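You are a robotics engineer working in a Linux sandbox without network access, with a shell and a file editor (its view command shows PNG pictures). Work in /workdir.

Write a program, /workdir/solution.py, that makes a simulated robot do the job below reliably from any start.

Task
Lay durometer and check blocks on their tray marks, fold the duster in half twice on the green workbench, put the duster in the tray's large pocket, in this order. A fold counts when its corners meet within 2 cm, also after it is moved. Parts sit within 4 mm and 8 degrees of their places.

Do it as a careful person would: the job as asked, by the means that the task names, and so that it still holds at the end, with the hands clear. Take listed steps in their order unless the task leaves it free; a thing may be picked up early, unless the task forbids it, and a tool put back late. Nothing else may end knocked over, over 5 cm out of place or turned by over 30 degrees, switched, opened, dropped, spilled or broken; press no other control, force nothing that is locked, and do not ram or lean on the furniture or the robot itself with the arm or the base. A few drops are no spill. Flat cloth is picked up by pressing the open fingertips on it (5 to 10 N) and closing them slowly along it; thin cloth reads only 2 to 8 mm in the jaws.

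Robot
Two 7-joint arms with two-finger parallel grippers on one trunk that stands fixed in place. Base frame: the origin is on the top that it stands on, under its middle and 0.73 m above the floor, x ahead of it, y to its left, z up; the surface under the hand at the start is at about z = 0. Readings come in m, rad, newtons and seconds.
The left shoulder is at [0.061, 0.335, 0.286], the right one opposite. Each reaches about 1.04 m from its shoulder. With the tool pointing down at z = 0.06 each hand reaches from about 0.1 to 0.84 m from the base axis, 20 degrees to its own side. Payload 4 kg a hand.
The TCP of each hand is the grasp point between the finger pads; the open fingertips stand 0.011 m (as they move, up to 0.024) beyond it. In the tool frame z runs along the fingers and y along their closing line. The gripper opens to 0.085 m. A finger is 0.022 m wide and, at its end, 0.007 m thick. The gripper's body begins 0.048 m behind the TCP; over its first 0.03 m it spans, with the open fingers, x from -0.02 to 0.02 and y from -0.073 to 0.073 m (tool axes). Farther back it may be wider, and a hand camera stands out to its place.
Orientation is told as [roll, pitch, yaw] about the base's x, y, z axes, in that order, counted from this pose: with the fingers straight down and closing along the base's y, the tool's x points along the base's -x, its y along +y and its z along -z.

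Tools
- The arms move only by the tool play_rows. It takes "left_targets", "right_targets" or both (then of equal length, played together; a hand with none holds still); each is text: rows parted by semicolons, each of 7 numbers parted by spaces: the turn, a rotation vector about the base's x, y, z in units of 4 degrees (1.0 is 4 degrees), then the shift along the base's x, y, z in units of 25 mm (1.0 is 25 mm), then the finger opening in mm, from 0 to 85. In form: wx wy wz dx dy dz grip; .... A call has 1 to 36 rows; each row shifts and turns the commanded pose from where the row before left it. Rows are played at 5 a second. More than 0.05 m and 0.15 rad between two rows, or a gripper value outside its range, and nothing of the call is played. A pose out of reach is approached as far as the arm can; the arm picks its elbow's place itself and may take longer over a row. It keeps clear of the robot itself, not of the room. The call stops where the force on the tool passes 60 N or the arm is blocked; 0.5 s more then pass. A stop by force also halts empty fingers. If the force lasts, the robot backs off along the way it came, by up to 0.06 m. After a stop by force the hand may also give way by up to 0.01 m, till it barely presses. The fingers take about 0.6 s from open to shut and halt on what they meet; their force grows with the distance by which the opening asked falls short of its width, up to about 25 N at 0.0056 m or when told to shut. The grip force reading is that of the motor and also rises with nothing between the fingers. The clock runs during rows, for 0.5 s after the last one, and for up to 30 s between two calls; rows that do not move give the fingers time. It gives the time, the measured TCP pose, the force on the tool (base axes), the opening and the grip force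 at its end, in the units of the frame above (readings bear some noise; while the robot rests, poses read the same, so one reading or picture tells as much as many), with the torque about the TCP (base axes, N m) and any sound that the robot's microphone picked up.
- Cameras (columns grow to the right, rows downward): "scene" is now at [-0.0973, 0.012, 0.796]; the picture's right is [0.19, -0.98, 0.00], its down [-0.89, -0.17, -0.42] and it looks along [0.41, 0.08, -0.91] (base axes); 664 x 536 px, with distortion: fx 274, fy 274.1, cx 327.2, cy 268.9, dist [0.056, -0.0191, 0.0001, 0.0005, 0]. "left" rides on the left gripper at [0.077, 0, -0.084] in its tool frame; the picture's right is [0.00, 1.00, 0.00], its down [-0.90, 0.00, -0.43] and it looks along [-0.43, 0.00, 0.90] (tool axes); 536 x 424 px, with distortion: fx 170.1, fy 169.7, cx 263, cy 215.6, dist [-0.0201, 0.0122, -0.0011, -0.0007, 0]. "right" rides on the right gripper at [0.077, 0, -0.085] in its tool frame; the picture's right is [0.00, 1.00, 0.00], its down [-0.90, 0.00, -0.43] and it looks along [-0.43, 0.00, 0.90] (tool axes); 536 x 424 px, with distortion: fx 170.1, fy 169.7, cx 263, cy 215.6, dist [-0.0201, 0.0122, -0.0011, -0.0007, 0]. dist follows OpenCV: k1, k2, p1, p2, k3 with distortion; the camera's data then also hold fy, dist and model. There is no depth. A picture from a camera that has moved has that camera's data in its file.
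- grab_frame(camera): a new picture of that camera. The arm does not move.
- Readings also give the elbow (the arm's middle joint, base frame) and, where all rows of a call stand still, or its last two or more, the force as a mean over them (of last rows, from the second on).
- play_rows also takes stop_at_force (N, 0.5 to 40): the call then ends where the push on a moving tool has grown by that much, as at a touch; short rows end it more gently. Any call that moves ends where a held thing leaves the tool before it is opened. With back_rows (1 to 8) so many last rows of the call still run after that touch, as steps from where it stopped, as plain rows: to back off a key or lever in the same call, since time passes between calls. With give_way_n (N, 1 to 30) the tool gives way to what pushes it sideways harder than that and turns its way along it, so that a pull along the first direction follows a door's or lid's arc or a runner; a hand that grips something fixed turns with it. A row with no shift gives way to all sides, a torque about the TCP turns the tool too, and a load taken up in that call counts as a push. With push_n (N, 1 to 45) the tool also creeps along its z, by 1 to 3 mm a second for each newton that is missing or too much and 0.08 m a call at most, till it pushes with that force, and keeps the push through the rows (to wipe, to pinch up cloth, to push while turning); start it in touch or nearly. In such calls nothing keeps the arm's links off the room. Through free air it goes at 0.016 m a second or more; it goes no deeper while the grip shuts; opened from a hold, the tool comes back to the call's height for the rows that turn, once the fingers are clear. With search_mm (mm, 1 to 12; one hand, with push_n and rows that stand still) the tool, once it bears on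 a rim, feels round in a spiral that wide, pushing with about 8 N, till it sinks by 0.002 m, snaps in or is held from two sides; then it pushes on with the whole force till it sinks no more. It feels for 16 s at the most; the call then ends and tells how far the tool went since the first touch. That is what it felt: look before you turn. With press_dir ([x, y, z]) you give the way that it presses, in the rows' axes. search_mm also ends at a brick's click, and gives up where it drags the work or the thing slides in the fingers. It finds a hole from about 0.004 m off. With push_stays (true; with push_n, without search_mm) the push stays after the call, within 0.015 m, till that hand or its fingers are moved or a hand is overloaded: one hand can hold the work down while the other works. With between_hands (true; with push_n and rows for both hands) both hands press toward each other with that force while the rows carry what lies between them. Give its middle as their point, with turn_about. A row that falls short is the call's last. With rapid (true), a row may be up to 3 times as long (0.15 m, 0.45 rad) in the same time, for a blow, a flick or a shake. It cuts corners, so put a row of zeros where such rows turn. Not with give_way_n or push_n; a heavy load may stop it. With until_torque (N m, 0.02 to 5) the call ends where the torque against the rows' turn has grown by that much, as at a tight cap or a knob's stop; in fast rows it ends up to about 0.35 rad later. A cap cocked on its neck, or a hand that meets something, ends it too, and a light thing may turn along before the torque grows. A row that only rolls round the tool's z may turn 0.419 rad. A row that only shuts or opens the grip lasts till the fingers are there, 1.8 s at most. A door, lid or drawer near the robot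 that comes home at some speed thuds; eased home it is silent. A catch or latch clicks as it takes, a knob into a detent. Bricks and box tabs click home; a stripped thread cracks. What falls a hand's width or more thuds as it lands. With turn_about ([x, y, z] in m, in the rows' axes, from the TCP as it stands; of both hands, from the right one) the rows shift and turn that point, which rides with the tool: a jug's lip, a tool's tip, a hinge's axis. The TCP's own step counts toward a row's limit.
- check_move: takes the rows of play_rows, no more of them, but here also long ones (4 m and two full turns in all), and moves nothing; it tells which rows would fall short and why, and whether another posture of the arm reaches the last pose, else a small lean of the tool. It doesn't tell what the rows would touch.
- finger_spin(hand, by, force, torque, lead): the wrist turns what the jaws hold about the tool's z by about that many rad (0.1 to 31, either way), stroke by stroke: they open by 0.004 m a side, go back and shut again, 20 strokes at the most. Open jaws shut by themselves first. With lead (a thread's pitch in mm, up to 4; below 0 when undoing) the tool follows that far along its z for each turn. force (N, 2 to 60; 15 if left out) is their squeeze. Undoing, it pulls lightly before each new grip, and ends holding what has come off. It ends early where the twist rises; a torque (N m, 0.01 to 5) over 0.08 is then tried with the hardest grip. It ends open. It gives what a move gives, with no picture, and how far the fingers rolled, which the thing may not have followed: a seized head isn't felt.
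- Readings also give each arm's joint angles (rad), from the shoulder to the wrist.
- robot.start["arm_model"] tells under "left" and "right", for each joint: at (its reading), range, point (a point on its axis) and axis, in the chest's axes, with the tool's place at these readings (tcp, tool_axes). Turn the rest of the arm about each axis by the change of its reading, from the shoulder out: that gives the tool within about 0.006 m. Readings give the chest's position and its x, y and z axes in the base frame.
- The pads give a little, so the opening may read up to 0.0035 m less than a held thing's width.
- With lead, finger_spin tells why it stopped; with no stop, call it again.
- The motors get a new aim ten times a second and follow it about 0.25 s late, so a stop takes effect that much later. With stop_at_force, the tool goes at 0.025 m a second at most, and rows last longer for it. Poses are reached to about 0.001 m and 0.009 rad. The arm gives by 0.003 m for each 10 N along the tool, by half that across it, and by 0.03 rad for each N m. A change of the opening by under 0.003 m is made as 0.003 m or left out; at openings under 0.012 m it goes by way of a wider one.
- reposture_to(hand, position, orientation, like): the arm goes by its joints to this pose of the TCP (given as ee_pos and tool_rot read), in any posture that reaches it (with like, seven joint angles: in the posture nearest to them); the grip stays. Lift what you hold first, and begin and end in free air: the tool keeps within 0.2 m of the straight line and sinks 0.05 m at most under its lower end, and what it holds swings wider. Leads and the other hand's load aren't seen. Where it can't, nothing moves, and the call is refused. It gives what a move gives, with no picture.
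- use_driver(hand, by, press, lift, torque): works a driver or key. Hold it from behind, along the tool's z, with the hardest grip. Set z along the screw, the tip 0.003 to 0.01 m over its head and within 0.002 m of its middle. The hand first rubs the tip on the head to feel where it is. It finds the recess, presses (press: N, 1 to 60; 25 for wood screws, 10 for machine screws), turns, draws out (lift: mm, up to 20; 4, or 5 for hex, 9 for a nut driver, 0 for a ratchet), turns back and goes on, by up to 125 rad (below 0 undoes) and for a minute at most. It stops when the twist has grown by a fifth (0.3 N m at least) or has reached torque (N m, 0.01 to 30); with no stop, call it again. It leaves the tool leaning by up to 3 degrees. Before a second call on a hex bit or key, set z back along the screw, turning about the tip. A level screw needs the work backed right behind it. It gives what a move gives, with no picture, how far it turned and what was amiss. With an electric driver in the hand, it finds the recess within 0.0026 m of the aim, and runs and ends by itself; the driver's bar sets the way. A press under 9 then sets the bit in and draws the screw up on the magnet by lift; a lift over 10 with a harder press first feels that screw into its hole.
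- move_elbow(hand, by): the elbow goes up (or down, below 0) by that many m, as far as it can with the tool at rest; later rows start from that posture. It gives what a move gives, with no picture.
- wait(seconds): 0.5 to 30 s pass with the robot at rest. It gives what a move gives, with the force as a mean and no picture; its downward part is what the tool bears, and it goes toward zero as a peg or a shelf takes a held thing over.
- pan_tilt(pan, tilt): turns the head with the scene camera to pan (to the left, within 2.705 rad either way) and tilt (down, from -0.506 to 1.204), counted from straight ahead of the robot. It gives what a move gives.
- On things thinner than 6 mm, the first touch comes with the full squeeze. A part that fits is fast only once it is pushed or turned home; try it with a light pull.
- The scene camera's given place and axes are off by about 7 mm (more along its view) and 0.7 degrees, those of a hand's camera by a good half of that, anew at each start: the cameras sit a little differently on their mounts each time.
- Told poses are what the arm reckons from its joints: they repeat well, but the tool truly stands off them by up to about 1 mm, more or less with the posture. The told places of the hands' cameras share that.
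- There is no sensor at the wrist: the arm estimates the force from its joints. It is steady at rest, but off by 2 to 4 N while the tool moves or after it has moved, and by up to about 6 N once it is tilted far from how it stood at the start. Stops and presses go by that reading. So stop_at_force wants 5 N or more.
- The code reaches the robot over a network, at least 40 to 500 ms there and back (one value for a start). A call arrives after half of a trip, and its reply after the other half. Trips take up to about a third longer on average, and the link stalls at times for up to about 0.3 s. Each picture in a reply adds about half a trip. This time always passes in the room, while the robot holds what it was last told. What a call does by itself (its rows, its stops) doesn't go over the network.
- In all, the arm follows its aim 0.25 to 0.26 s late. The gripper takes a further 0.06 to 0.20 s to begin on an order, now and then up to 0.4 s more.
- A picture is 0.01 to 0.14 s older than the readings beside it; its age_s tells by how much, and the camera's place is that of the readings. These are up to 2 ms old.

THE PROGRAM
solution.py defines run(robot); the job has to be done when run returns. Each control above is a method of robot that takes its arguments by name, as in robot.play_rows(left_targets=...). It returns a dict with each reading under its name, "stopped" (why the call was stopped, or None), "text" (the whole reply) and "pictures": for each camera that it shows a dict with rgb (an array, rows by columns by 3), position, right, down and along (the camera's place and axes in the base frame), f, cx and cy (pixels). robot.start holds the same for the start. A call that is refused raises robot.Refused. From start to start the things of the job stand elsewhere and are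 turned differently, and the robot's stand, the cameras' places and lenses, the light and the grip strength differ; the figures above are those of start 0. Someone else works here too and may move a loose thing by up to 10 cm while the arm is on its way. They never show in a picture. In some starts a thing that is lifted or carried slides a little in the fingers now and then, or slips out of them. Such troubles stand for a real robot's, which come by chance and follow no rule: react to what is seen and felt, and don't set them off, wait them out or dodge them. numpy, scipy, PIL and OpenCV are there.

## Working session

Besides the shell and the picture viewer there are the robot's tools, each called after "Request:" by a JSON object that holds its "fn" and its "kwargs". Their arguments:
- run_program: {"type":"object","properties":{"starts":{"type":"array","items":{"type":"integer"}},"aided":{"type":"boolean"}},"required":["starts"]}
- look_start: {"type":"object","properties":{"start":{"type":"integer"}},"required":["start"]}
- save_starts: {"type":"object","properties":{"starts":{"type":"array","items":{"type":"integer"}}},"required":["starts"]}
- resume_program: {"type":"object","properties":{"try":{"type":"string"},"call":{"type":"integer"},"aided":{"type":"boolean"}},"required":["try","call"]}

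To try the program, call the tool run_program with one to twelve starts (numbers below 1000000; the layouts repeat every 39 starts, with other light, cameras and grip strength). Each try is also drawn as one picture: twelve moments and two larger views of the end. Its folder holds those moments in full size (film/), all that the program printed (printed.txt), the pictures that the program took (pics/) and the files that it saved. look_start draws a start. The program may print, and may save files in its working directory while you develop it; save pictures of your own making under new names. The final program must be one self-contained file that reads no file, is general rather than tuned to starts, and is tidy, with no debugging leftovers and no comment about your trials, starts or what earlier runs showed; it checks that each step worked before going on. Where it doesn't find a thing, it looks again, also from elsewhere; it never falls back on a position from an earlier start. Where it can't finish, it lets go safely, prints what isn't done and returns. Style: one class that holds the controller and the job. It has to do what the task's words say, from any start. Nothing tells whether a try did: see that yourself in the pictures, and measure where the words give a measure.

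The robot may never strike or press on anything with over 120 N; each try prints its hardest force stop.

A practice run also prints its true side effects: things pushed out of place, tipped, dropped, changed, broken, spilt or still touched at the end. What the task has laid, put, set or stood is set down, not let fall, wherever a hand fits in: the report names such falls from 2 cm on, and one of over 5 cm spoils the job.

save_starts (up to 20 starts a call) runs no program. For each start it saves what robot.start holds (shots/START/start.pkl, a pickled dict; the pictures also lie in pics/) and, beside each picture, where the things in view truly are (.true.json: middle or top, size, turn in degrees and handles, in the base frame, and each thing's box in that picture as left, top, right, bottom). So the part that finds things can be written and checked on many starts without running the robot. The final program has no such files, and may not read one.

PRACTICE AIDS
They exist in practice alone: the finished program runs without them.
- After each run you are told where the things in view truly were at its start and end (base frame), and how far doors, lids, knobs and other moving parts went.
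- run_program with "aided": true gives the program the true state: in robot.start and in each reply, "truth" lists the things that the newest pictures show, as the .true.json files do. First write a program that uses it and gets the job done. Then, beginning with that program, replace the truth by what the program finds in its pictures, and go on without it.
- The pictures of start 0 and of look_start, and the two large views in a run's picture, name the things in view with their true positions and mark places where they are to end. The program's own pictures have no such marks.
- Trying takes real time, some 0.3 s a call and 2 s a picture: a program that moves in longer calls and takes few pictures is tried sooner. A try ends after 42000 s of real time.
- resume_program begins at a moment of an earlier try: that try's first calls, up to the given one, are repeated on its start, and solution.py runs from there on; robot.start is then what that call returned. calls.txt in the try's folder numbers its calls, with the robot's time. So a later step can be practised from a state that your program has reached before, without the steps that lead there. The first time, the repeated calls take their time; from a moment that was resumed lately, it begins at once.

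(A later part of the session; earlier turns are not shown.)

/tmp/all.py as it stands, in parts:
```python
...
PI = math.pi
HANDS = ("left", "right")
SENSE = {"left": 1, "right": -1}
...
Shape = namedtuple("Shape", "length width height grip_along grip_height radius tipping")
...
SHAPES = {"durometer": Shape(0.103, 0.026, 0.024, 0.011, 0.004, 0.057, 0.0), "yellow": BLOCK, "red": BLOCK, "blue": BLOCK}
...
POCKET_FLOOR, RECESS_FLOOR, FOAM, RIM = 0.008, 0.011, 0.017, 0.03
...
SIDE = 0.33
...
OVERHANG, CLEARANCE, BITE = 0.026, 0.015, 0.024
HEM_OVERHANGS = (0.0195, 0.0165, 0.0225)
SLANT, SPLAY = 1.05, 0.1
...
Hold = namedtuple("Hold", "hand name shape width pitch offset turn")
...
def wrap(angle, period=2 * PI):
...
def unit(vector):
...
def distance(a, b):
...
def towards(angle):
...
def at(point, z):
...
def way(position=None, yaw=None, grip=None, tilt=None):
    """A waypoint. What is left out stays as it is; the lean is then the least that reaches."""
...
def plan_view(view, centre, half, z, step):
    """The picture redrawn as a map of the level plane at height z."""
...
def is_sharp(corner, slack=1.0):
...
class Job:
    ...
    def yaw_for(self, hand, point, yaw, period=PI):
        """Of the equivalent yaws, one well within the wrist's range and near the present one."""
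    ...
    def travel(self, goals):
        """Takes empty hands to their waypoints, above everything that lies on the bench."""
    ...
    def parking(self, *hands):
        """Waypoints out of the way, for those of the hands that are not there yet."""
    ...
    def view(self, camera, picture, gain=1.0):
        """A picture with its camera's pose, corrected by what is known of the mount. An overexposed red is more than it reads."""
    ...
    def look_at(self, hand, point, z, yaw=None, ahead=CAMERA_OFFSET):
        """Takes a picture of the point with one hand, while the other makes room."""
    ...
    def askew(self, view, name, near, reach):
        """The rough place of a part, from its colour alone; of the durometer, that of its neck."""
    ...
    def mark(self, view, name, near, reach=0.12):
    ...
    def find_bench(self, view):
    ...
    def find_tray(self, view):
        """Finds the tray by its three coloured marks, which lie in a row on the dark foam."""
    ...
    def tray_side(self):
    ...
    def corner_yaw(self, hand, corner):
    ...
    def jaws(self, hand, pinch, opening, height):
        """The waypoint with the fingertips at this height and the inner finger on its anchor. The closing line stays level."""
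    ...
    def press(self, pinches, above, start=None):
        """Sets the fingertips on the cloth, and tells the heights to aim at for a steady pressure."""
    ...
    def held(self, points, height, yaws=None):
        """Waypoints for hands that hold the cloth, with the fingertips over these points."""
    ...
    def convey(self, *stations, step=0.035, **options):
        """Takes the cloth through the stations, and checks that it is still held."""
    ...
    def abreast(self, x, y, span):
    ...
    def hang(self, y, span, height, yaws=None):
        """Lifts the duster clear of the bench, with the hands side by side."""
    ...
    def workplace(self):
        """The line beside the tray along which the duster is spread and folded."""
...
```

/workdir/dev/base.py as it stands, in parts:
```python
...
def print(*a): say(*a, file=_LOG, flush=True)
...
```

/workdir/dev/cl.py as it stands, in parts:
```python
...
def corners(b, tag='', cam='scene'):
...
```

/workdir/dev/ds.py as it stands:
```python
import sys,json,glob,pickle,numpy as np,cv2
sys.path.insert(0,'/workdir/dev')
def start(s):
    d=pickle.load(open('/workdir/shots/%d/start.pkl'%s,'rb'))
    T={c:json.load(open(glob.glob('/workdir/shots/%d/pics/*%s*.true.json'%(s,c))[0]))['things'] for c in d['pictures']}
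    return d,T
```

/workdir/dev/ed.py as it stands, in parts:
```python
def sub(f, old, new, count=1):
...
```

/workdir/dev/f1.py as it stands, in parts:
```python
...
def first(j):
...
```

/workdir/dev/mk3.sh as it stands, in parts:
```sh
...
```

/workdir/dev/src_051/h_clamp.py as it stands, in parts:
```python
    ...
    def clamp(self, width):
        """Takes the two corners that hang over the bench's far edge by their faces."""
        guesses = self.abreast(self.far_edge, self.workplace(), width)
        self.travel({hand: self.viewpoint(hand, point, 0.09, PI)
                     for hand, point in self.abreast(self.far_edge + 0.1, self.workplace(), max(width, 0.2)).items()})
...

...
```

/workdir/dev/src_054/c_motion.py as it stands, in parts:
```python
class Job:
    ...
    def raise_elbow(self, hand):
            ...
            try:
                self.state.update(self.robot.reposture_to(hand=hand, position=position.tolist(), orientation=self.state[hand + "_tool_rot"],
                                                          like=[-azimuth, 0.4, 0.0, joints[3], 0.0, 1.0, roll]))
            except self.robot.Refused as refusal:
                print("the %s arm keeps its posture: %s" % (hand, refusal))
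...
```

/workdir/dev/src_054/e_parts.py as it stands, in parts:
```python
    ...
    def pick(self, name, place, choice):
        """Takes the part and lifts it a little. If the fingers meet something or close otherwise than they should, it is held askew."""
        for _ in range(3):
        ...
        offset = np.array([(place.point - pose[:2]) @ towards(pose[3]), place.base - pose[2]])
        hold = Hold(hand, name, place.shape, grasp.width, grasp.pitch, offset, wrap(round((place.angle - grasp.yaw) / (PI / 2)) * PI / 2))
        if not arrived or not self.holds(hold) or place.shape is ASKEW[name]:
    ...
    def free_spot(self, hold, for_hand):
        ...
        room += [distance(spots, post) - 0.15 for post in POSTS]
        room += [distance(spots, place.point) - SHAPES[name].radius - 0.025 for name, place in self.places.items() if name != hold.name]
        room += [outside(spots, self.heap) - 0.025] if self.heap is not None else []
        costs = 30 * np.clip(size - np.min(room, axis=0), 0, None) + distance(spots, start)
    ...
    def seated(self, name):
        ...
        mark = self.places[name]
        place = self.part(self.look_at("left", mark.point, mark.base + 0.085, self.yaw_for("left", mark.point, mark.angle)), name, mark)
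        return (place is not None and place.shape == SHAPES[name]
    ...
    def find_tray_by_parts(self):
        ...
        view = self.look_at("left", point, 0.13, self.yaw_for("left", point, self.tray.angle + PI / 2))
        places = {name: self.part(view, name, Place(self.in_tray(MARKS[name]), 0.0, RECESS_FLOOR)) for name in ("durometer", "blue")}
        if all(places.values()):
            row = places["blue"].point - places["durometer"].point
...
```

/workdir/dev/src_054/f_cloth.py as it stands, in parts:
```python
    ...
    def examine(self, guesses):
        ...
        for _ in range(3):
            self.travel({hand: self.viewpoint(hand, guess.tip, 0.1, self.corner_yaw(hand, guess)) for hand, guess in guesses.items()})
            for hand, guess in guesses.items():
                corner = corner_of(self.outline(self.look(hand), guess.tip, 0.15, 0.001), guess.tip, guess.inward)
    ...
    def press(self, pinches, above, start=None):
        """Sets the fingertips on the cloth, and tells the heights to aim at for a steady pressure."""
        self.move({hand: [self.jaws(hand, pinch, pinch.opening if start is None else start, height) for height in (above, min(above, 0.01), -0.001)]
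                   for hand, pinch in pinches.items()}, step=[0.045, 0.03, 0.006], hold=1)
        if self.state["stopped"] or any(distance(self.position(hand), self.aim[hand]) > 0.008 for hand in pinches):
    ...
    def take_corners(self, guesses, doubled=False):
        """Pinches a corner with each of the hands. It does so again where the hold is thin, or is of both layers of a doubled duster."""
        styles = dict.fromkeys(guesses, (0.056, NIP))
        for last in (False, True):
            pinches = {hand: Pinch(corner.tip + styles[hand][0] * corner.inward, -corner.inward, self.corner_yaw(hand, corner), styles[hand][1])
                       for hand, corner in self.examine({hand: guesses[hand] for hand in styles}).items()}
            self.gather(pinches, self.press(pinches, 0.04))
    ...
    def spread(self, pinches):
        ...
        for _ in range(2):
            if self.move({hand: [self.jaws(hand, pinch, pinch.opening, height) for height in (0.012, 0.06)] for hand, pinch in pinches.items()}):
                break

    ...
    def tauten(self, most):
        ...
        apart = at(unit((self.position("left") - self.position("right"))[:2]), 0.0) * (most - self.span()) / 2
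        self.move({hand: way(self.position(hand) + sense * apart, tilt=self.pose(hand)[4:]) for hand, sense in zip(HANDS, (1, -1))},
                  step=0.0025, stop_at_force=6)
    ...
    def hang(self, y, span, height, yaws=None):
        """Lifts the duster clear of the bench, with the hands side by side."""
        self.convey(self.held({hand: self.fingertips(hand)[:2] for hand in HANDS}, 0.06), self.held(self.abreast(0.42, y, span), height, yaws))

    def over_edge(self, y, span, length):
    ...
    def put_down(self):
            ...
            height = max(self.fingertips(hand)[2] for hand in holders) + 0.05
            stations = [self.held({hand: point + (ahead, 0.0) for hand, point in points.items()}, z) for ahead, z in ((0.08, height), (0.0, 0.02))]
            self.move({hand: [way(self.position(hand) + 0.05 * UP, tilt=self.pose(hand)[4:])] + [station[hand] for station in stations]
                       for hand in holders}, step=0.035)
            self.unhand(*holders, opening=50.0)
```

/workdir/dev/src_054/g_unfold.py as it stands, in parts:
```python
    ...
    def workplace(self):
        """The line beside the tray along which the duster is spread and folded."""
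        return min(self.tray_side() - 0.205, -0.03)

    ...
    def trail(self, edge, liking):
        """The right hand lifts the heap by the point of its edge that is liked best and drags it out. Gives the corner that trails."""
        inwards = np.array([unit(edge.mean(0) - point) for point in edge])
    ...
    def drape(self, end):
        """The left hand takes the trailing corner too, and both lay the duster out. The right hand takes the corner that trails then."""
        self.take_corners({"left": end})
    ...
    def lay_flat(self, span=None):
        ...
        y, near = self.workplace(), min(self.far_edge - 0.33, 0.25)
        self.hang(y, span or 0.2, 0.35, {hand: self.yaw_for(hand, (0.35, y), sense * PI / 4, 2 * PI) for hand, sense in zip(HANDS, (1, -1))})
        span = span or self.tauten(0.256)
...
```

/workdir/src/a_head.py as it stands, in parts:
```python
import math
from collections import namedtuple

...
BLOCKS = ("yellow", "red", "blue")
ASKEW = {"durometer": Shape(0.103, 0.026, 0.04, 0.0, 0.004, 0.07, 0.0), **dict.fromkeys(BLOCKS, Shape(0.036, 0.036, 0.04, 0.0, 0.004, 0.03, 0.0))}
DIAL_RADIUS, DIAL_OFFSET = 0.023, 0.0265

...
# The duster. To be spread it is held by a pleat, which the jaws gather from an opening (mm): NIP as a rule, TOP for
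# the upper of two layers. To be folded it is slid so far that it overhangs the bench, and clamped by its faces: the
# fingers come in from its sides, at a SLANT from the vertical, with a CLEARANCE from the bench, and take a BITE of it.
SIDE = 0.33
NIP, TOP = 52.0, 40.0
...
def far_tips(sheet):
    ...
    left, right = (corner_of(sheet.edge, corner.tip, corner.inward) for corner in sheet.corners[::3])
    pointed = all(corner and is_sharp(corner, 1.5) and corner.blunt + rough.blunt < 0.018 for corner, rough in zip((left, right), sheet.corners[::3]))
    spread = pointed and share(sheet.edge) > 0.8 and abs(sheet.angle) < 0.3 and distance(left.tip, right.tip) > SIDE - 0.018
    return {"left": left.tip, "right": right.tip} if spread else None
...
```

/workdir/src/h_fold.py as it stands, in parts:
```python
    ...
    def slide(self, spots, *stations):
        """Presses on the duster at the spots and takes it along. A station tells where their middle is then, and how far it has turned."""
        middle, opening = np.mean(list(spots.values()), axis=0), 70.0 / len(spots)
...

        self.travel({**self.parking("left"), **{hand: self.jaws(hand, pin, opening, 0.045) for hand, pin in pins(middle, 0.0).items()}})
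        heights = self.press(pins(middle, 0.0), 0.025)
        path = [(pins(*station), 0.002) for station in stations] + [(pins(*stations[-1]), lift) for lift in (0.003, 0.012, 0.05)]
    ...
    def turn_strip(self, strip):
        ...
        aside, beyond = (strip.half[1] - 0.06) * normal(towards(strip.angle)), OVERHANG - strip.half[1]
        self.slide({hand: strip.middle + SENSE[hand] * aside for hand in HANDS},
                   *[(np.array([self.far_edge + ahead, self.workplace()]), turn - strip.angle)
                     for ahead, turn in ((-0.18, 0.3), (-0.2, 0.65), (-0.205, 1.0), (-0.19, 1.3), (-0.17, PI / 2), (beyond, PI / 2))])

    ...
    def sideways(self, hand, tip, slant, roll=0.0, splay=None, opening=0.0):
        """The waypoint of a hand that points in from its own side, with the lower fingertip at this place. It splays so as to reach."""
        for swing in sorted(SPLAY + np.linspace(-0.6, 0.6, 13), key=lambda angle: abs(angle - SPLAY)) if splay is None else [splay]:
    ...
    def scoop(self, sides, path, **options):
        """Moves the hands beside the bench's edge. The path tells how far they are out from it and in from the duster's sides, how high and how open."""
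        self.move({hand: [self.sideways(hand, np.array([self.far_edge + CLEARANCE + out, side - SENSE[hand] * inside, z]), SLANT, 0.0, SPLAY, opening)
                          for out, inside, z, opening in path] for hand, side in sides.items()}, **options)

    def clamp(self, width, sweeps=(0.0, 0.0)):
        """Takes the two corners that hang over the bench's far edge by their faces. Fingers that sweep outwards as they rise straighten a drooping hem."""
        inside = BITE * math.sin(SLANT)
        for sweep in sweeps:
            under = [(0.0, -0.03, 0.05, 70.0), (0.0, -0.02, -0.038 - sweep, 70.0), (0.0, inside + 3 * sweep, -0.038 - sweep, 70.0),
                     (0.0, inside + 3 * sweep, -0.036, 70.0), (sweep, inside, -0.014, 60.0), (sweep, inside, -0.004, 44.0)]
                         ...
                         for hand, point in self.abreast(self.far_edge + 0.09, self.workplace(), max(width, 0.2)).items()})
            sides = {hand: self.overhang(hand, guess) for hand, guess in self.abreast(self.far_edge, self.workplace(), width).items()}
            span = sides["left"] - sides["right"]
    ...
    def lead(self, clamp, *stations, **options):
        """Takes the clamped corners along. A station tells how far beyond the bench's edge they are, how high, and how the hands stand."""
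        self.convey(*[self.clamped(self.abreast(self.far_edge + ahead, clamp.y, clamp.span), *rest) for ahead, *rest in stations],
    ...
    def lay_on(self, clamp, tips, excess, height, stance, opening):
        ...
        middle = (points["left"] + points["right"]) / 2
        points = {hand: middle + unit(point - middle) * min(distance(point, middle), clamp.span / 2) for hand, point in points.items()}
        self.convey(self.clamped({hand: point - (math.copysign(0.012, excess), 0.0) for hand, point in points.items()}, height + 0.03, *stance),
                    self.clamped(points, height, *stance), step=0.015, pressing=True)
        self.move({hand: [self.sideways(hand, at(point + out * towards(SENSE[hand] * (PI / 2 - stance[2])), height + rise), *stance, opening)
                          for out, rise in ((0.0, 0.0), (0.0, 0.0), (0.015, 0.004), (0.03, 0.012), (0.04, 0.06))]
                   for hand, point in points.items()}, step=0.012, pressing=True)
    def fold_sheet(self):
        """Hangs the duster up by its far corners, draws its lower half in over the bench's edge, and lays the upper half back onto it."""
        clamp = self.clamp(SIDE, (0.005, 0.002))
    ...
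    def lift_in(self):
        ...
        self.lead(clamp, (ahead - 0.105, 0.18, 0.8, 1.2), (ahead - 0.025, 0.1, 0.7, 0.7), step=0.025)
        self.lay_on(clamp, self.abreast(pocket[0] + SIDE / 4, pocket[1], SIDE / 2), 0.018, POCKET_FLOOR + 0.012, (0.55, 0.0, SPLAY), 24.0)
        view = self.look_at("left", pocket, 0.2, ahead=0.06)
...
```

```bash
cd /workdir/dev; python3 - <<'E'
from ed import *
sub(G,"self.tray_side() - 0.205","self.tray_side() - 0.215")
sub(A,"import math\n",'''"""Lays the durometer and the check blocks on their marks, folds the duster twice and puts it into the tray's pocket.

Pictures are redrawn as maps of a level plane, in which things are measured. The parts go to their marks with the left
hand; the right one brings those that lie too far away. The duster is shaken out by its corners. For each fold it is slid
until two corners hang over the bench's far edge, where the fingers can take them by their faces without creasing them.
"""
import math
''')
sub(A,'''ASKEW = {"durometer": Shape(0.103, 0.026, 0.04, 0.0, 0.004, 0.07, 0.0), **dict''','''ASKEW = {"durometer": Shape(0.103, 0.026, 0.04, 0.0, 0.004, 0.07, 0.0),
         **dict''')
sub(A,'''# the upper of two layers. To be folded it is slid so far that it overhangs the bench, and clamped by its faces: the
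# fingers come in from its sides, at a SLANT from the vertical, with a CLEARANCE from the bench, and take a BITE of it.''','''# the upper of two layers. To be folded it is slid so far that it overhangs the bench, and clamped by its faces: the
# fingers come in from its sides, at a SLANT from the vertical, with a CLEARANCE from the bench, and take a BITE of it.
# The hem of a single layer droops, so it overhangs less, and by another length at each attempt.''')
sub(A,'''    pointed = all(corner and is_sharp(corner, 1.5) and corner.blunt + rough.blunt < 0.018 for corner, rough in''','''    pointed = all(corner and is_sharp(corner, 1.5) and corner.blunt + rough.blunt < 0.018
                  for corner, rough in''')
sub(C,'''                self.state.update(self.robot.reposture_to(hand=hand, position=position.tolist(), orientation=self.state[hand + "_tool_rot"],
                                                          like=[-azimuth, 0.4, 0.0, joints[3], 0.0, 1.0, roll]))''','''                self.state.update(self.robot.reposture_to(
                    hand=hand, position=position.tolist(), orientation=self.state[hand + "_tool_rot"],
                    like=[-azimuth, 0.4, 0.0, joints[3], 0.0, 1.0, roll]))''')
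sub(P,'''"""Takes the part and lifts it a little. If the fingers meet something or close otherwise than they should, it is held askew."""''','''"""Takes the part and lifts it a little. If the fingers meet something or close amiss, it counts as held askew."""''')
sub(P,'''        hold = Hold(hand, name, place.shape, grasp.width, grasp.pitch, offset, wrap(round((place.angle - grasp.yaw) / (PI / 2)) * PI / 2))''','''        turn = wrap(round((place.angle - grasp.yaw) / (PI / 2)) * PI / 2)
        hold = Hold(hand, name, place.shape, grasp.width, grasp.pitch, offset, turn)''')
sub(P,'''- SHAPES[name].radius - 0.025 for name, place in self.places.items() if name != hold.name]''','''- SHAPES[name].radius - 0.025
                 for name, place in self.places.items() if name != hold.name]''')
sub(P,'''        place = self.part(self.look_at("left", mark.point, mark.base + 0.085, self.yaw_for("left", mark.point, mark.angle)), name, mark)''','''        view = self.look_at("left", mark.point, mark.base + 0.085, self.yaw_for("left", mark.point, mark.angle))
        place = self.part(view, name, mark)''')
sub(P,'''0.0, RECESS_FLOOR)) for name in ("durometer", "blue")}''','''0.0, RECESS_FLOOR))
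                  for name in ("durometer", "blue")}''')
sub(F,'''self.corner_yaw(hand, guess)) for hand, guess in guesses.items()})''','''self.corner_yaw(hand, guess))
                         for hand, guess in guesses.items()})''')
sub(F,'''else start, height) for height in (above, min(above, 0.01), -0.001)]''','''else start, height)
                          for height in (above, min(above, 0.01), -0.001)]''')
sub(F,'''"""Pinches a corner with each of the hands. It does so again where the hold is thin, or is of both layers of a doubled duster."""''','''"""Pinches a corner with each of the hands, and again where the hold is thin or takes both layers of a doubled duster."""''')
sub(F,'''-corner.inward, self.corner_yaw(hand, corner), styles[hand][1])''','''-corner.inward,
                                   self.corner_yaw(hand, corner), styles[hand][1])''')
sub(F,'''for height in (0.012, 0.06)] for hand, pinch in pinches.items()}):''','''for height in (0.012, 0.06)]
                          for hand, pinch in pinches.items()}):''')
sub(F,'''for hand in HANDS}, 0.06), self.held(''','''for hand in HANDS}, 0.06),
                    self.held(''')
sub(F,'''in points.items()}, z) for ahead, z in''','''in points.items()}, z)
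                        for ahead, z in''')
sub(F,'''tilt=self.pose(hand)[4:])] + [station[hand] for station in stations]
                       for hand in holders}''','''tilt=self.pose(hand)[4:])]
                       + [station[hand] for station in stations] for hand in holders}''')
sub(G,'''"""The right hand lifts the heap by the point of its edge that is liked best and drags it out. Gives the corner that trails."""''','''"""The right hand drags the heap out by the point of its edge that is liked best. Gives the corner that trails."""''')
sub(G,'''"""The left hand takes the trailing corner too, and both lay the duster out. The right hand takes the corner that trails then."""''','''"""The left hand takes the trailing corner too, and both lay the duster out. The right one takes the next corner."""''')
sub(G,'''        self.hang(y, span or 0.2, 0.35, {hand: self.yaw_for(hand, (0.35, y), sense * PI / 4, 2 * PI) for hand, sense in zip(HANDS, (1, -1))})''','''        self.hang(y, span or 0.2, 0.35, {hand: self.yaw_for(hand, (0.35, y), SENSE[hand] * PI / 4, 2 * PI) for hand in HANDS})''')
sub(F,'''way(self.position(hand) + sense * apart, tilt=self.pose(hand)[4:]) for hand, sense in zip(HANDS, (1, -1))},''','''way(self.position(hand) + SENSE[hand] * apart, tilt=self.pose(hand)[4:]) for hand in HANDS},''')
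sub(H,'''"""Presses on the duster at the spots and takes it along. A station tells where their middle is then, and how far it has turned."""''','''"""Presses on the duster at the spots and takes it along. A station tells their middle and how far it has turned."""''')
sub(H,'''        self.travel({**self.parking("left"), **{hand: self.jaws(hand, pin, opening, 0.045) for hand, pin in pins(middle, 0.0).items()}})
        heights = self.press(pins(middle, 0.0), 0.025)''','''        first = pins(middle, 0.0)
        self.travel({**self.parking("left"), **{hand: self.jaws(hand, pin, opening, 0.045) for hand, pin in first.items()}})
        heights = self.press(first, 0.025)''')
sub(H,'''        self.slide({hand: strip.middle + SENSE[hand] * aside for hand in HANDS},
                   *[(np.array([self.far_edge + ahead, self.workplace()]), turn - strip.angle)
                     for ahead, turn in ((-0.18, 0.3), (-0.2, 0.65), (-0.205, 1.0), (-0.19, 1.3), (-0.17, PI / 2), (beyond, PI / 2))])''','''        path = [(-0.18, 0.3), (-0.2, 0.65), (-0.205, 1.0), (-0.19, 1.3), (-0.17, PI / 2), (beyond, PI / 2)]
        self.slide({hand: strip.middle + SENSE[hand] * aside for hand in HANDS},
                   *[(np.array([self.far_edge + ahead, self.workplace()]), turn - strip.angle) for ahead, turn in path])''')
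sub(H,'''"""The waypoint of a hand that points in from its own side, with the lower fingertip at this place. It splays so as to reach."""''','''"""The waypoint of a hand that points in from its own side, with its lower fingertip here. It splays so as to reach."""''')
sub(H,'''        """Moves the hands beside the bench's edge. The path tells how far they are out from it and in from the duster's sides, how high and how open."""
        self.move({hand: [self.sideways(hand, np.array([self.far_edge + CLEARANCE + out, side - SENSE[hand] * inside, z]), SLANT, 0.0, SPLAY, opening)
''','''        """Moves the hands beside the bench's edge.

        The path tells how far they are out from it and in from the duster's sides, how high and how open.
        """
        x = self.far_edge + CLEARANCE
        self.move({hand: [self.sideways(hand, np.array([x + out, side - SENSE[hand] * inside, z]), SLANT, 0.0, SPLAY, opening)
''')
sub(H,'''"""Takes the two corners that hang over the bench's far edge by their faces. Fingers that sweep outwards as they rise straighten a drooping hem."""''','''"""Takes the two corners that hang over the bench's far edge by their faces.

        Fingers that sweep outwards as they rise straighten a drooping hem, which they would else tuck under.
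        """''')
sub(H,'''            sides = {hand: self.overhang(hand, guess) for hand, guess in self.abreast(self.far_edge, self.workplace(), width).items()}''','''            guesses = self.abreast(self.far_edge, self.workplace(), width)
            sides = {hand: self.overhang(hand, guess) for hand, guess in guesses.items()}''')
sub(H,'''"""Takes the clamped corners along. A station tells how far beyond the bench's edge they are, how high, and how the hands stand."""''','''"""Takes the clamped corners along. A station tells their place beyond the bench's edge, their height and the stance."""''')
sub(H,'''        points = {hand: middle + unit(point - middle) * min(distance(point, middle), clamp.span / 2) for hand, point in points.items()}
        self.convey(self.clamped({hand: point - (math.copysign(0.012, excess), 0.0) for hand, point in points.items()}, height + 0.03, *stance),
                    self.clamped(points, height, *stance), step=0.015, pressing=True)
        self.move({hand: [self.sideways(hand, at(point + out * towards(SENSE[hand] * (PI / 2 - stance[2])), height + rise), *stance, opening)
''','''        reach = min(distance(*points.values()), clamp.span) / 2
        points = {hand: middle + reach * unit(point - middle) for hand, point in points.items()}
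        short = {hand: point - (math.copysign(0.012, excess), 0.0) for hand, point in points.items()}
        self.convey(self.clamped(short, height + 0.03, *stance), self.clamped(points, height, *stance), step=0.015, pressing=True)
        outward = {hand: towards(SENSE[hand] * (PI / 2 - stance[2])) for hand in HANDS}
        self.move({hand: [self.sideways(hand, at(point + out * outward[hand], height + rise), *stance, opening)
''')
sub(H,'''"""Hangs the duster up by its far corners, draws its lower half in over the bench's edge, and lays the upper half back onto it."""''','''"""Hangs the duster up by its far corners, draws its lower half in over the bench's edge and lays the rest back on it."""''')
sub(H,'''        self.lay_on(clamp, self.abreast(pocket[0] + SIDE / 4, pocket[1], SIDE / 2), 0.018,''','''        tips = self.abreast(pocket[0] + SIDE / 4, pocket[1], SIDE / 2)
        self.lay_on(clamp, tips, 0.018,''')
sub(A,"The duster is shaken out by its corners.","The duster is drawn out by its corners.")
E
cd ..; grep -n '.\{133,\}' src/*.py | cut -c1-160; cd dev; python3 mock.py | cut -c1-330 | tail -8; sed -n '/def clamp(/,/def clamped/p' ../src/h_fold.py
```

```text
    def clamp(self, width, sweeps=(0.0, 0.0)):
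        """Takes the two corners that hang over the bench's far edge by their faces.

        Fingers that sweep outwards as they rise straighten a drooping hem, which they would else tuck under.
        """
        inside = BITE * math.sin(SLANT)
        for sweep in sweeps:
            under = [(0.0, -0.03, 0.05, 70.0), (0.0, -0.02, -0.038 - sweep, 70.0), (0.0, inside + 3 * sweep, -0.038 - sweep, 70.0),
                     (0.0, inside + 3 * sweep, -0.036, 70.0), (sweep, inside, -0.014, 60.0), (sweep, inside, -0.004, 44.0)]
            shut = [(0.0, inside, -0.002, 28.0), (0.0, inside, -0.001, 14.0), (0.0, BITE, 0.0, 0.0)]
            self.travel({hand: self.viewpoint(hand, point, 0.09, PI)
                         for hand, point in self.abreast(self.far_edge + 0.09, self.workplace(), max(width, 0.2)).items()})
            guesses = self.abreast(self.far_edge, self.workplace(), width)
            sides = {hand: self.overhang(hand, guess) for hand, guess in guesses.items()}
            span = sides["left"] - sides["right"]
            if abs(span - width) > 0.025:
                raise Setback("its corners do not lie flat at the bench's edge")
            self.scoop(sides, under + shut, step=[0.045, 0.03, 0.02] + [0.007] * 6, hold=2)
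            if all(self.has_cloth(hand) for hand in HANDS):
                return Clamp(sides["left"] - span / 2, span - 2 * BITE - 0.003)
            self.scoop(sides, under[::-1], step=0.02)
        raise Setback("its corners were not caught")

    def clamped(self, points, height, *stance):Traceback (most recent call last):
  File "/workdir/dev/mock.py", line 62, in <module>
    d,T=start(0); j=Mock(Fake(d)); j.setup(xc,yc); script(j)
                                                   ~~~~~~^^^
  File "/workdir/dev/mock.py", line 55, in script
    j.stage='f1'; j.shape=rect(e+.032-.165,y,.165,.165); j.next=[rect(e-.035-.0825,y,.0825,.165)]; j.fold_sheet()
                                                                                                   ~~~~~~~~~~~~^^
  File "dev", line 53, in g
    e,y=j.far_edge,j.workplace()
                 ^^^^^^^^^^^^^
  File "sol", line 1573, in fold_sheet
TypeError: Mock.clamp() takes 2 positional arguments but 3 were given
```

```bash
cd /workdir/dev; grep -n "def clamp" -A6 mock.py
```

```text
35:    def clamp(j,w):
36-        r=Job.clamp(j,w)
37-        if j.next: j.shape=j.next.pop(0)
38-        return r
39-def script(j):
40-    j.stage='trail'; e=j.locate(); p=np.array([.36,max(min(j.tray_side()+.02,.12)-.5,-.42)])
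41-    j.shape=poly([p,p+(.1,.17),p+(0,.30),p+(-.1,.17)]); j.taut=.33
```

```bash
cd /workdir/dev; sed -i 's/def clamp(j,w):/def clamp(j,w,*a):/; s/r=Job.clamp(j,w)/r=Job.clamp(j,w,*a)/' mock.py; python3 mock.py | cut -c1-330 | tail -14; cd ..; cat src/[a-y]_*.py > solution.py; python3 -m py_compile solution.py; rm -rf __pycache__; cp -r src dev/src_061
cat > dev/judge.py <<'E'
# judge.py < text of run_program's reply
import re,sys,math,numpy as np
for l in sys.stdin:
    if 'at the end (base' not in l: continue
    P=[(np.array(eval(m[0])),float(m[1])) for m in re.findall(r'(?:durometer|block) middle (\[[^]]*\]), turned (-?[\d.]+)',l)]
    m=re.search(r'kit tray middle (\[[^]]*\]), turned (-?[\d.]+)',l); T=np.array(eval(m[1])); a=math.radians(float(m[2])-90)
    R=np.array([[math.cos(a),-math.sin(a)],[math.sin(a),math.cos(a)]])
    e=[1000*np.linalg.norm(p[:2]-T[:2]-R@(.107,y)) for (p,_),y in zip(P,(-.055,.02,.0585,.097))]
    C=np.array(eval(re.search(r'own corners (\[\[.*?\]\])',l)[1]))
    print('parts mm',np.round(e,1),'deg',[t-float(m[2]) for _,t in P],'z',[p[2] for p,_ in P],'gap %.0f'%(1000*max(np.linalg.norm(x-y) for x in C for y in C)))
E
```

```text
0.17 0.133 t 261.6
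    trail r:0.20/1.9 | drape l:0.00/1.4 r:0.00/1.1 | flat l:0.00/1.6 r:0.12/1.7 | again l:0.00/1.6 r:0.12/1.7 | out l:0.00/1.0 r:0.00/0.8 | f1 l:1.05/0.8 r:1.05/0.8 | turn r:0.00/1.7 l:0.00/2.2 | f2 l:1.05/2.2 r:1.05/1.7 | turn2 r:0.00/1.4 | stow l:1.05/1.9 r:1.05/1.4 | fetch l:0.02/1.3 r:0.00/1.4 | end l:0.00/2.5 r:0.00/2.5
0.27 0.133 t 262.6
    trail r:0.20/1.7 | drape l:0.18/1.4 r:0.02/1.0 | flat l:0.22/1.6 r:0.16/1.7 | again l:0.22/1.6 r:0.16/1.7 | out l:0.00/0.9 r:0.00/0.8 | f1 l:1.05/0.7 r:1.05/0.8 | turn r:0.00/1.6 l:0.00/2.0 | f2 l:1.05/2.0 r:1.05/1.9 | turn2 r:0.00/1.2 | stow l:1.05/1.5 r:1.05/1.3 | fetch l:0.00/1.3 r:0.00/1.3 | end l:0.00/2.5 r:0.00/2.3
0.27 -0.117 t 264.4
    trail r:0.10/1.2 | drape l:0.34/1.5 r:0.02/1.3 | flat l:0.44/1.5 r:0.22/2.0 | again l:0.44/1.4 r:0.22/2.0 | out l:0.00/1.1 r:0.00/0.4 | f1 l:1.05/0.9 r:1.05/1.1 | turn r:0.00/1.2 l:0.00/2.2 | f2 l:1.05/2.2 r:1.05/2.4 | turn2 r:0.00/0.8 | stow l:1.05/1.1 r:1.05/1.1 | fetch l:0.18/1.5 r:0.00/1.0 | end l:0.00/2.9 r:0.00/1.5
0.17 -0.117 t 264.8
    trail r:0.10/1.2 | drape l:0.10/1.6 r:0.02/1.4 | flat l:0.20/1.6 r:0.44/2.0 | again l:0.20/1.3 r:0.44/2.0 | out l:0.00/1.2 r:0.00/0.4 | f1 l:1.05/1.0 r:1.05/1.1 | turn r:0.00/1.2 l:0.00/2.4 | f2 l:1.05/2.3 r:1.05/2.3 | turn2 r:0.00/1.0 | stow l:1.05/1.1 r:1.05/1.3 | fetch l:0.18/1.5 r:0.00/1.2 | end l:0.00/2.9 r:0.00/1.6
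0.22 -0.167 t 264.4
    trail r:0.08/1.3 | drape l:0.30/1.5 r:0.00/1.4 | flat l:0.40/1.5 r:0.26/2.2 | again l:0.40/1.3 r:0.26/2.2 | out l:0.00/1.2 r:0.00/0.3 | f1 l:1.05/1.0 r:1.05/1.3 | turn r:0.00/1.1 l:0.00/2.3 | f2 l:1.05/2.3 r:1.05/2.6 | turn2 r:0.00/0.9 | stow l:1.05/1.1 r:1.05/1.1 | fetch l:0.30/1.5 r:0.00/1.0 | end l:0.12/2.9 r:0.00/1.3
```

Request:
{"fn": "run_program", "kwargs": {"starts": [1020,1029,1022,1023,1027,1032], "aided": false}}

```text
start 1020: the program ran to its end; ended at 1243 s after 528 calls; force stops 0; side effects: none; picture: runs/061_start1020/film.png
truly, at the start (base frame, m): dial durometer middle [0.426, -0.451, 0.012], turned 30.0 degrees; check block middle [0.335, -0.345, 0.01], turned -139.0 degrees; check block middle [0.472, -0.536, 0.01], turned -126.0 degrees; check block middle [0.228, -0.381, 0.01], turned -108.0 degrees; duster middle [0.292, -0.188, 0.019], its own corners [[0.403, -0.204, 0.006], [0.301, -0.119, 0.001], [0.253, -0.069, 0.008], [0.282, -0.255, 0.003]], 31% lying open; green workbench top [0.22, -0.068, 0.0], turned 90.0 degrees; tray's large pocket top [0.317, 0.195, 0.008], turned 90.0 degrees; wooden kit tray middle [0.36, 0.195, 0.015], turned 90.0 degrees
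truly, at the end (base frame, m): dial durometer middle [0.467, 0.14, 0.023], turned 90.0 degrees; check block middle [0.468, 0.215, 0.021], turned 90.0 degrees; check block middle [0.467, 0.253, 0.021], turned 90.0 degrees; check block middle [0.467, 0.292, 0.021], turned 90.0 degrees; duster middle [0.34, -0.16, 0.002], its own corners [[0.524, -0.022, 0.001], [0.221, -0.014, 0.019], [0.157, -0.291, 0.004], [0.47, -0.33, 0.002]], 93% lying open; green workbench top [0.22, -0.068, 0.0], turned 90.0 degrees; tray's large pocket top [0.317, 0.195, 0.008], turned 90.0 degrees; wooden kit tray middle [0.36, 0.195, 0.015], turned 90.0 degrees
truly, parts that move: stapler arm turns from 0 (shut) to 9 (open) degrees: -0 at the start, -0 to -0 on the way, -0 at the end
duster: its corners do not meet
duster: the hands were stopped
duster: its corner does not hang over the bench's edge
Not done: folding the duster and putting it into the pocket (the duster is not spread out)

start 1029: the program ran to its end; ended at 498 s after 235 calls; force stops 0; side effects: none; picture: runs/061_start1029/film.png
truly, at the start (base frame, m): dial durometer middle [0.408, -0.506, 0.012], turned -15.0 degrees; check block middle [0.25, -0.515, 0.01], turned 33.0 degrees; check block middle [0.221, -0.438, 0.01], turned 64.0 degrees; check block middle [0.505, -0.56, 0.01], turned -65.0 degrees; duster middle [0.325, -0.139, 0.021], its own corners [[0.411, -0.173, 0.022], [0.357, -0.067, 0.001], [0.351, -0.078, 0.04], [0.309, -0.235, 0.001]], 24% lying open; green workbench top [0.22, -0.068, 0.0], turned 90.0 degrees; tray's large pocket top [0.317, 0.195, 0.008], turned 90.0 degrees; wooden kit tray middle [0.36, 0.195, 0.015], turned 90.0 degrees
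truly, at the end (base frame, m): dial durometer middle [0.467, 0.139, 0.023], turned 89.0 degrees; check block middle [0.467, 0.215, 0.021], turned 91.0 degrees; check block middle [0.466, 0.253, 0.021], turned 91.0 degrees; check block middle [0.467, 0.29, 0.021], turned 90.0 degrees; duster middle [0.313, 0.19, 0.013], its own corners [[0.39, 0.276, 0.009], [0.385, 0.275, 0.02], [0.384, 0.276, 0.01], [0.374, 0.277, 0.01]], 25% lying open; green workbench top [0.22, -0.068, 0.0], turned 90.0 degrees; tray's large pocket top [0.317, 0.195, 0.008], turned 90.0 degrees; wooden kit tray middle [0.36, 0.195, 0.015], turned 90.0 degrees
truly, parts that move: stapler arm turns from 0 (shut) to 9 (open) degrees: -0 at the start, -0 to -0 on the way, -0 at the end

start 1022: the program ran to its end; ended at 749 s after 348 calls; force stops 0; side effects: none; picture: runs/061_start1022/film.png
truly, at the start (base frame, m): dial durometer middle [0.414, -0.071, 0.012], turned -19.0 degrees; check block middle [0.142, -0.119, 0.01], turned -116.0 degrees; check block middle [0.343, -0.361, 0.01], turned -8.0 degrees; check block middle [0.326, -0.256, 0.01], turned 65.0 degrees; duster middle [0.306, 0.076, 0.019], its own corners [[0.373, 0.022, 0.011], [0.369, 0.17, 0.022], [0.337, 0.142, 0.01], [0.275, -0.035, 0.001]], 27% lying open; green workbench top [0.17, 0.133, 0.0], turned 90.0 degrees; tray's large pocket top [0.267, 0.395, 0.008], turned 90.0 degrees; wooden kit tray middle [0.31, 0.395, 0.015], turned 90.0 degrees
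truly, at the end (base frame, m): dial durometer middle [0.417, 0.339, 0.023], turned 89.0 degrees; check block middle [0.416, 0.415, 0.021], turned 90.0 degrees; check block middle [0.417, 0.454, 0.021], turned 90.0 degrees; check block middle [0.416, 0.49, 0.021], turned 90.0 degrees; duster middle [0.305, -0.032, 0.002], its own corners [[0.156, 0.122, 0.028], [0.458, 0.117, 0.001], [0.469, -0.196, 0.001], [0.19, -0.149, 0.015]], 94% lying open; green workbench top [0.17, 0.133, 0.0], turned 90.0 degrees; tray's large pocket top [0.267, 0.395, 0.008], turned 90.0 degrees; wooden kit tray middle [0.31, 0.395, 0.015], turned 90.0 degrees
truly, parts that move: stapler arm turns from 0 (shut) to 9 (open) degrees: -0 at the start, -0 to -0 on the way, -0 at the end
duster: no other corner shows
duster: it is not in the fingers
Not done: folding the duster and putting it into the pocket (the duster is not spread out)

start 1023: the program ran to its end; ended at 1673 s after 623 calls; force stops 0; side effects: none; picture: runs/061_start1023/film.png
truly, at the start (base frame, m): dial durometer middle [0.375, -0.397, 0.012], turned 25.0 degrees; check block middle [0.139, -0.3, 0.01], turned -72.0 degrees; check block middle [0.428, -0.229, 0.01], turned 89.0 degrees; check block middle [0.355, -0.21, 0.01], turned -7.0 degrees; duster middle [0.274, 0.012, 0.019], its own corners [[0.351, -0.032, 0.028], [0.296, 0.082, 0.001], [0.253, 0.142, 0.006], [0.263, -0.067, 0.001]], 30% lying open; green workbench top [0.17, 0.083, 0.0], turned 90.0 degrees; tray's large pocket top [0.267, 0.345, 0.008], turned 90.0 degrees; wooden kit tray middle [0.31, 0.345, 0.015], turned 90.0 degrees
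truly, at the end (base frame, m): dial durometer middle [0.417, 0.289, 0.023], turned 89.0 degrees; check block middle [0.417, 0.365, 0.021], turned 90.0 degrees; check block middle [0.417, 0.404, 0.021], turned 90.0 degrees; check block middle [0.417, 0.441, 0.021], turned 90.0 degrees; duster middle [0.259, 0.344, 0.012], its own corners [[0.345, 0.419, 0.02], [0.314, 0.421, 0.022], [0.326, 0.424, 0.023], [0.338, 0.429, 0.009]], 26% lying open; green workbench top [0.17, 0.083, 0.0], turned 90.0 degrees; tray's large pocket top [0.267, 0.345, 0.008], turned 90.0 degrees; wooden kit tray middle [0.31, 0.345, 0.015], turned 90.0 degrees
truly, parts that move: stapler arm turns from 0 (shut) to 9 (open) degrees: -0 at the start, -0 to -0 on the way, -0 at the end
durometer: it is not in the fingers
duster: no other corner shows
duster: its corners do not meet
duster: no other corner shows
duster: its corners do not meet
duster: no other corner shows
duster: its corners do not meet

start 1027: the program ran to its end; ended at 648 s after 294 calls; force stops 0; side effects: none; picture: runs/061_start1027/film.png
truly, at the start (base frame, m): dial durometer middle [0.394, -0.573, 0.012], turned -22.0 degrees; check block middle [0.238, -0.598, 0.01], turned 136.0 degrees; check block middle [0.252, -0.418, 0.01], turned 124.0 degrees; check block middle [0.44, -0.437, 0.01], turned -34.0 degrees; duster middle [0.269, -0.259, 0.021], its own corners [[0.355, -0.272, 0.021], [0.279, -0.18, 0.001], [0.308, -0.208, 0.048], [0.229, -0.35, 0.001]], 24% lying open; green workbench top [0.17, -0.118, 0.0], turned 90.0 degrees; tray's large pocket top [0.267, 0.145, 0.008], turned 90.0 degrees; wooden kit tray middle [0.31, 0.145, 0.015], turned 90.0 degrees
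truly, at the end (base frame, m): dial durometer middle [0.418, 0.089, 0.023], turned 90.0 degrees; check block middle [0.416, 0.165, 0.021], turned 90.0 degrees; check block middle [0.417, 0.204, 0.021], turned 90.0 degrees; check block middle [0.417, 0.241, 0.021], turned 90.0 degrees; duster middle [0.275, 0.145, 0.014], its own corners [[0.347, 0.23, 0.019], [0.346, 0.211, 0.021], [0.344, 0.225, 0.025], [0.346, 0.222, 0.019]], 26% lying open; green workbench top [0.17, -0.118, 0.0], turned 90.0 degrees; tray's large pocket top [0.267, 0.145, 0.008], turned 90.0 degrees; wooden kit tray middle [0.31, 0.145, 0.015], turned 90.0 degrees

start 1032: the program ran to its end; ended at 463 s after 213 calls; force stops 0; side effects: none; picture: runs/061_start1032/film.png
truly, at the start (base frame, m): dial durometer middle [0.324, -0.291, 0.012], turned -152.0 degrees; check block middle [0.173, -0.321, 0.01], turned -92.0 degrees; check block middle [0.487, -0.173, 0.01], turned -73.0 degrees; check block middle [0.303, -0.453, 0.01], turned -36.0 degrees; duster middle [0.347, -0.074, 0.019], its own corners [[0.42, -0.113, 0.032], [0.432, -0.019, 0.013], [0.375, -0.006, 0.024], [0.313, -0.164, 0.001]], 27% lying open; green workbench top [0.22, -0.017, 0.0], turned 90.0 degrees; tray's large pocket top [0.317, 0.245, 0.008], turned 90.0 degrees; wooden kit tray middle [0.36, 0.245, 0.015], turned 90.0 degrees
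truly, at the end (base frame, m): dial durometer middle [0.468, 0.19, 0.023], turned 89.0 degrees; check block middle [0.466, 0.265, 0.021], turned 90.0 degrees; check block middle [0.467, 0.304, 0.021], turned 90.0 degrees; check block middle [0.467, 0.341, 0.021], turned 90.0 degrees; duster middle [0.318, 0.243, 0.012], its own corners [[0.391, 0.324, 0.015], [0.4, 0.321, 0.009], [0.388, 0.326, 0.01], [0.393, 0.323, 0.014]], 25% lying open; green workbench top [0.22, -0.017, 0.0], turned 90.0 degrees; tray's large pocket top [0.317, 0.245, 0.008], turned 90.0 degrees; wooden kit tray middle [0.36, 0.245, 0.015], turned 90.0 degrees
truly, parts that move: stapler arm turns from 0 (shut) to 9 (open) degrees: -0 at the start, -0 to -0 on the way, -0 at the end
yellow: it is not in the fingers
```

```bash
cd /workdir; ls runs/061_start1022 runs/061_start1022/pics | head -20; ls runs/061_start1022/pics/*.png | wc -l; cat runs/061_start1022/pics/$(ls runs/061_start1022/pics | grep json | tail -1); cat runs/061_start1022/printed.txt; ls runs/061_start1022/pics/*.png | sed 's/.*\///' | tr '\n' ' '
```

```text
runs/061_start1022:
calls.txt
film
film.png
pics
printed.txt
solution.py

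runs/061_start1022/pics:
000_left.json
000_left.png
000_right.json
000_right.png
000_scene.json
000_scene.png
002_left.json
002_left.png
005_left.json
005_left.png
007_left.json
99
{"position": [0.339, -0.029, 0.3737], "right": [0.0017, -1.0, -0.001], "down": [-0.9017, -0.0019, 0.4324], "along": [-0.4324, 0.0002, -0.9017], "f": 170.1, "cx": 263.0, "cy": 215.6, "fy": 169.7, "dist": [-0.0201, 0.0122, -0.0011, -0.0007, 0], "model": "radial", "age_s": 0.017}duster: no other corner shows
duster: it is not in the fingers
Not done: folding the duster and putting it into the pocket (the duster is not spread out)
000_left.png 000_right.png 000_scene.png 002_left.png 005_left.png 007_left.png 010_left.png 012_left.png 013_left.png 014_scene.png 016_left.png 019_left.png 026_left.png 034_left.png 035_scene.png 037_left.png 040_left.png 048_left.png 055_left.png 056_scene.png 058_right.png 060_right.png 073_right.png 075_right.png 078_right.png 080_right.png 083_right.png 086_left.png 093_left.png 100_left.png 101_scene.png 103_right.png 106_left.png 113_left.png 119_left.png 122_left.png 124_left.png 126_left.png 128_left.png 130_left.png 133_scene.png 134_scene.png 136_right.png 144_scene.png 146_left.png 156_right.png 163_scene.png 164_scene.png 166_right.png 173_scene.png 176_right.png 178_right.png 185_scene.png 187_left.png 196_right.png 198_right.png 208_right.png 215_scene.png 217_left.png 224_left.png 233_scene.png 234_scene.png 236_right.png 243_scene.png 245_left.png 254_right.png 256_right.png 258_right.png 267_right.png 269_left.png 270_right.png 279_right.png 281_right.png 283_left.png 284_right.png 293_right.png 295_left.png 296_right.png 305_right.png 307_left.png 308_right.png 317_right.png 319_left.png 320_right.png 329_right.png 335_scene.png 337_left.png 345_right.png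 347_right.png 355_right.png 357_right.png 367_right.png 369_left.png 370_right.png 378_right.png 380_right.png 382_left.png 383_right.png 392_right.png 
```

```bash
cd /workdir/dev; cat > pv.py <<'E'
# pv.py RUN_start first last cols w [filter]: montage of a clean run's pictures as plan views
from lib import *
run,a,b,cols,w=sys.argv[1],*map(int,sys.argv[2:6])
def clean(run):
    P={c:loadpic('/workdir/runs/%s/pics/000_%s.png'%(run,c)) for c in ('scene','left','right')}
    for p in P.values():
        for k in ('position','right','down','along'): p[k]=np.array(p[k])
    j=Job(Fake(dict(pictures=P,left_width=.085,right_width=.085))); v=j.view('scene',P['scene'],j.gains['scene']); j.find_bench(v); j.find_tray(v); return j
def getv(j,f):
    c=f[:-4].split('_')[-1]; p=loadpic(f); p['position']=np.array(p['position']); return j.view(c,p,j.gains[c])
if __name__=='__main__':
    j=clean(run); ims=[];lab=[]
    for f in sorted(glob.glob('/workdir/runs/%s/pics/*.png'%run)):
        n=int(os.path.basename(f)[:3])
        if not a<=n<=b: continue
        v=getv(j,f)
        if len(sys.argv)>6 and not eval(sys.argv[6]): continue
        p=plan_view(v,(0.36,j.workplace()-0.04),(0.26,0.30),0.002,0.6/w)
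        ims.append(bgr(p.rgb[::-1,::-1]).copy()); lab.append(os.path.basename(f)[:5])
    cv2.imwrite('/workdir/v/a.png',mont(ims,cols,w,lab))
E
python3 pv.py 061_start1022 134 999 7 228 "v.place[2]>0.25"
```

```text
(no output)
```

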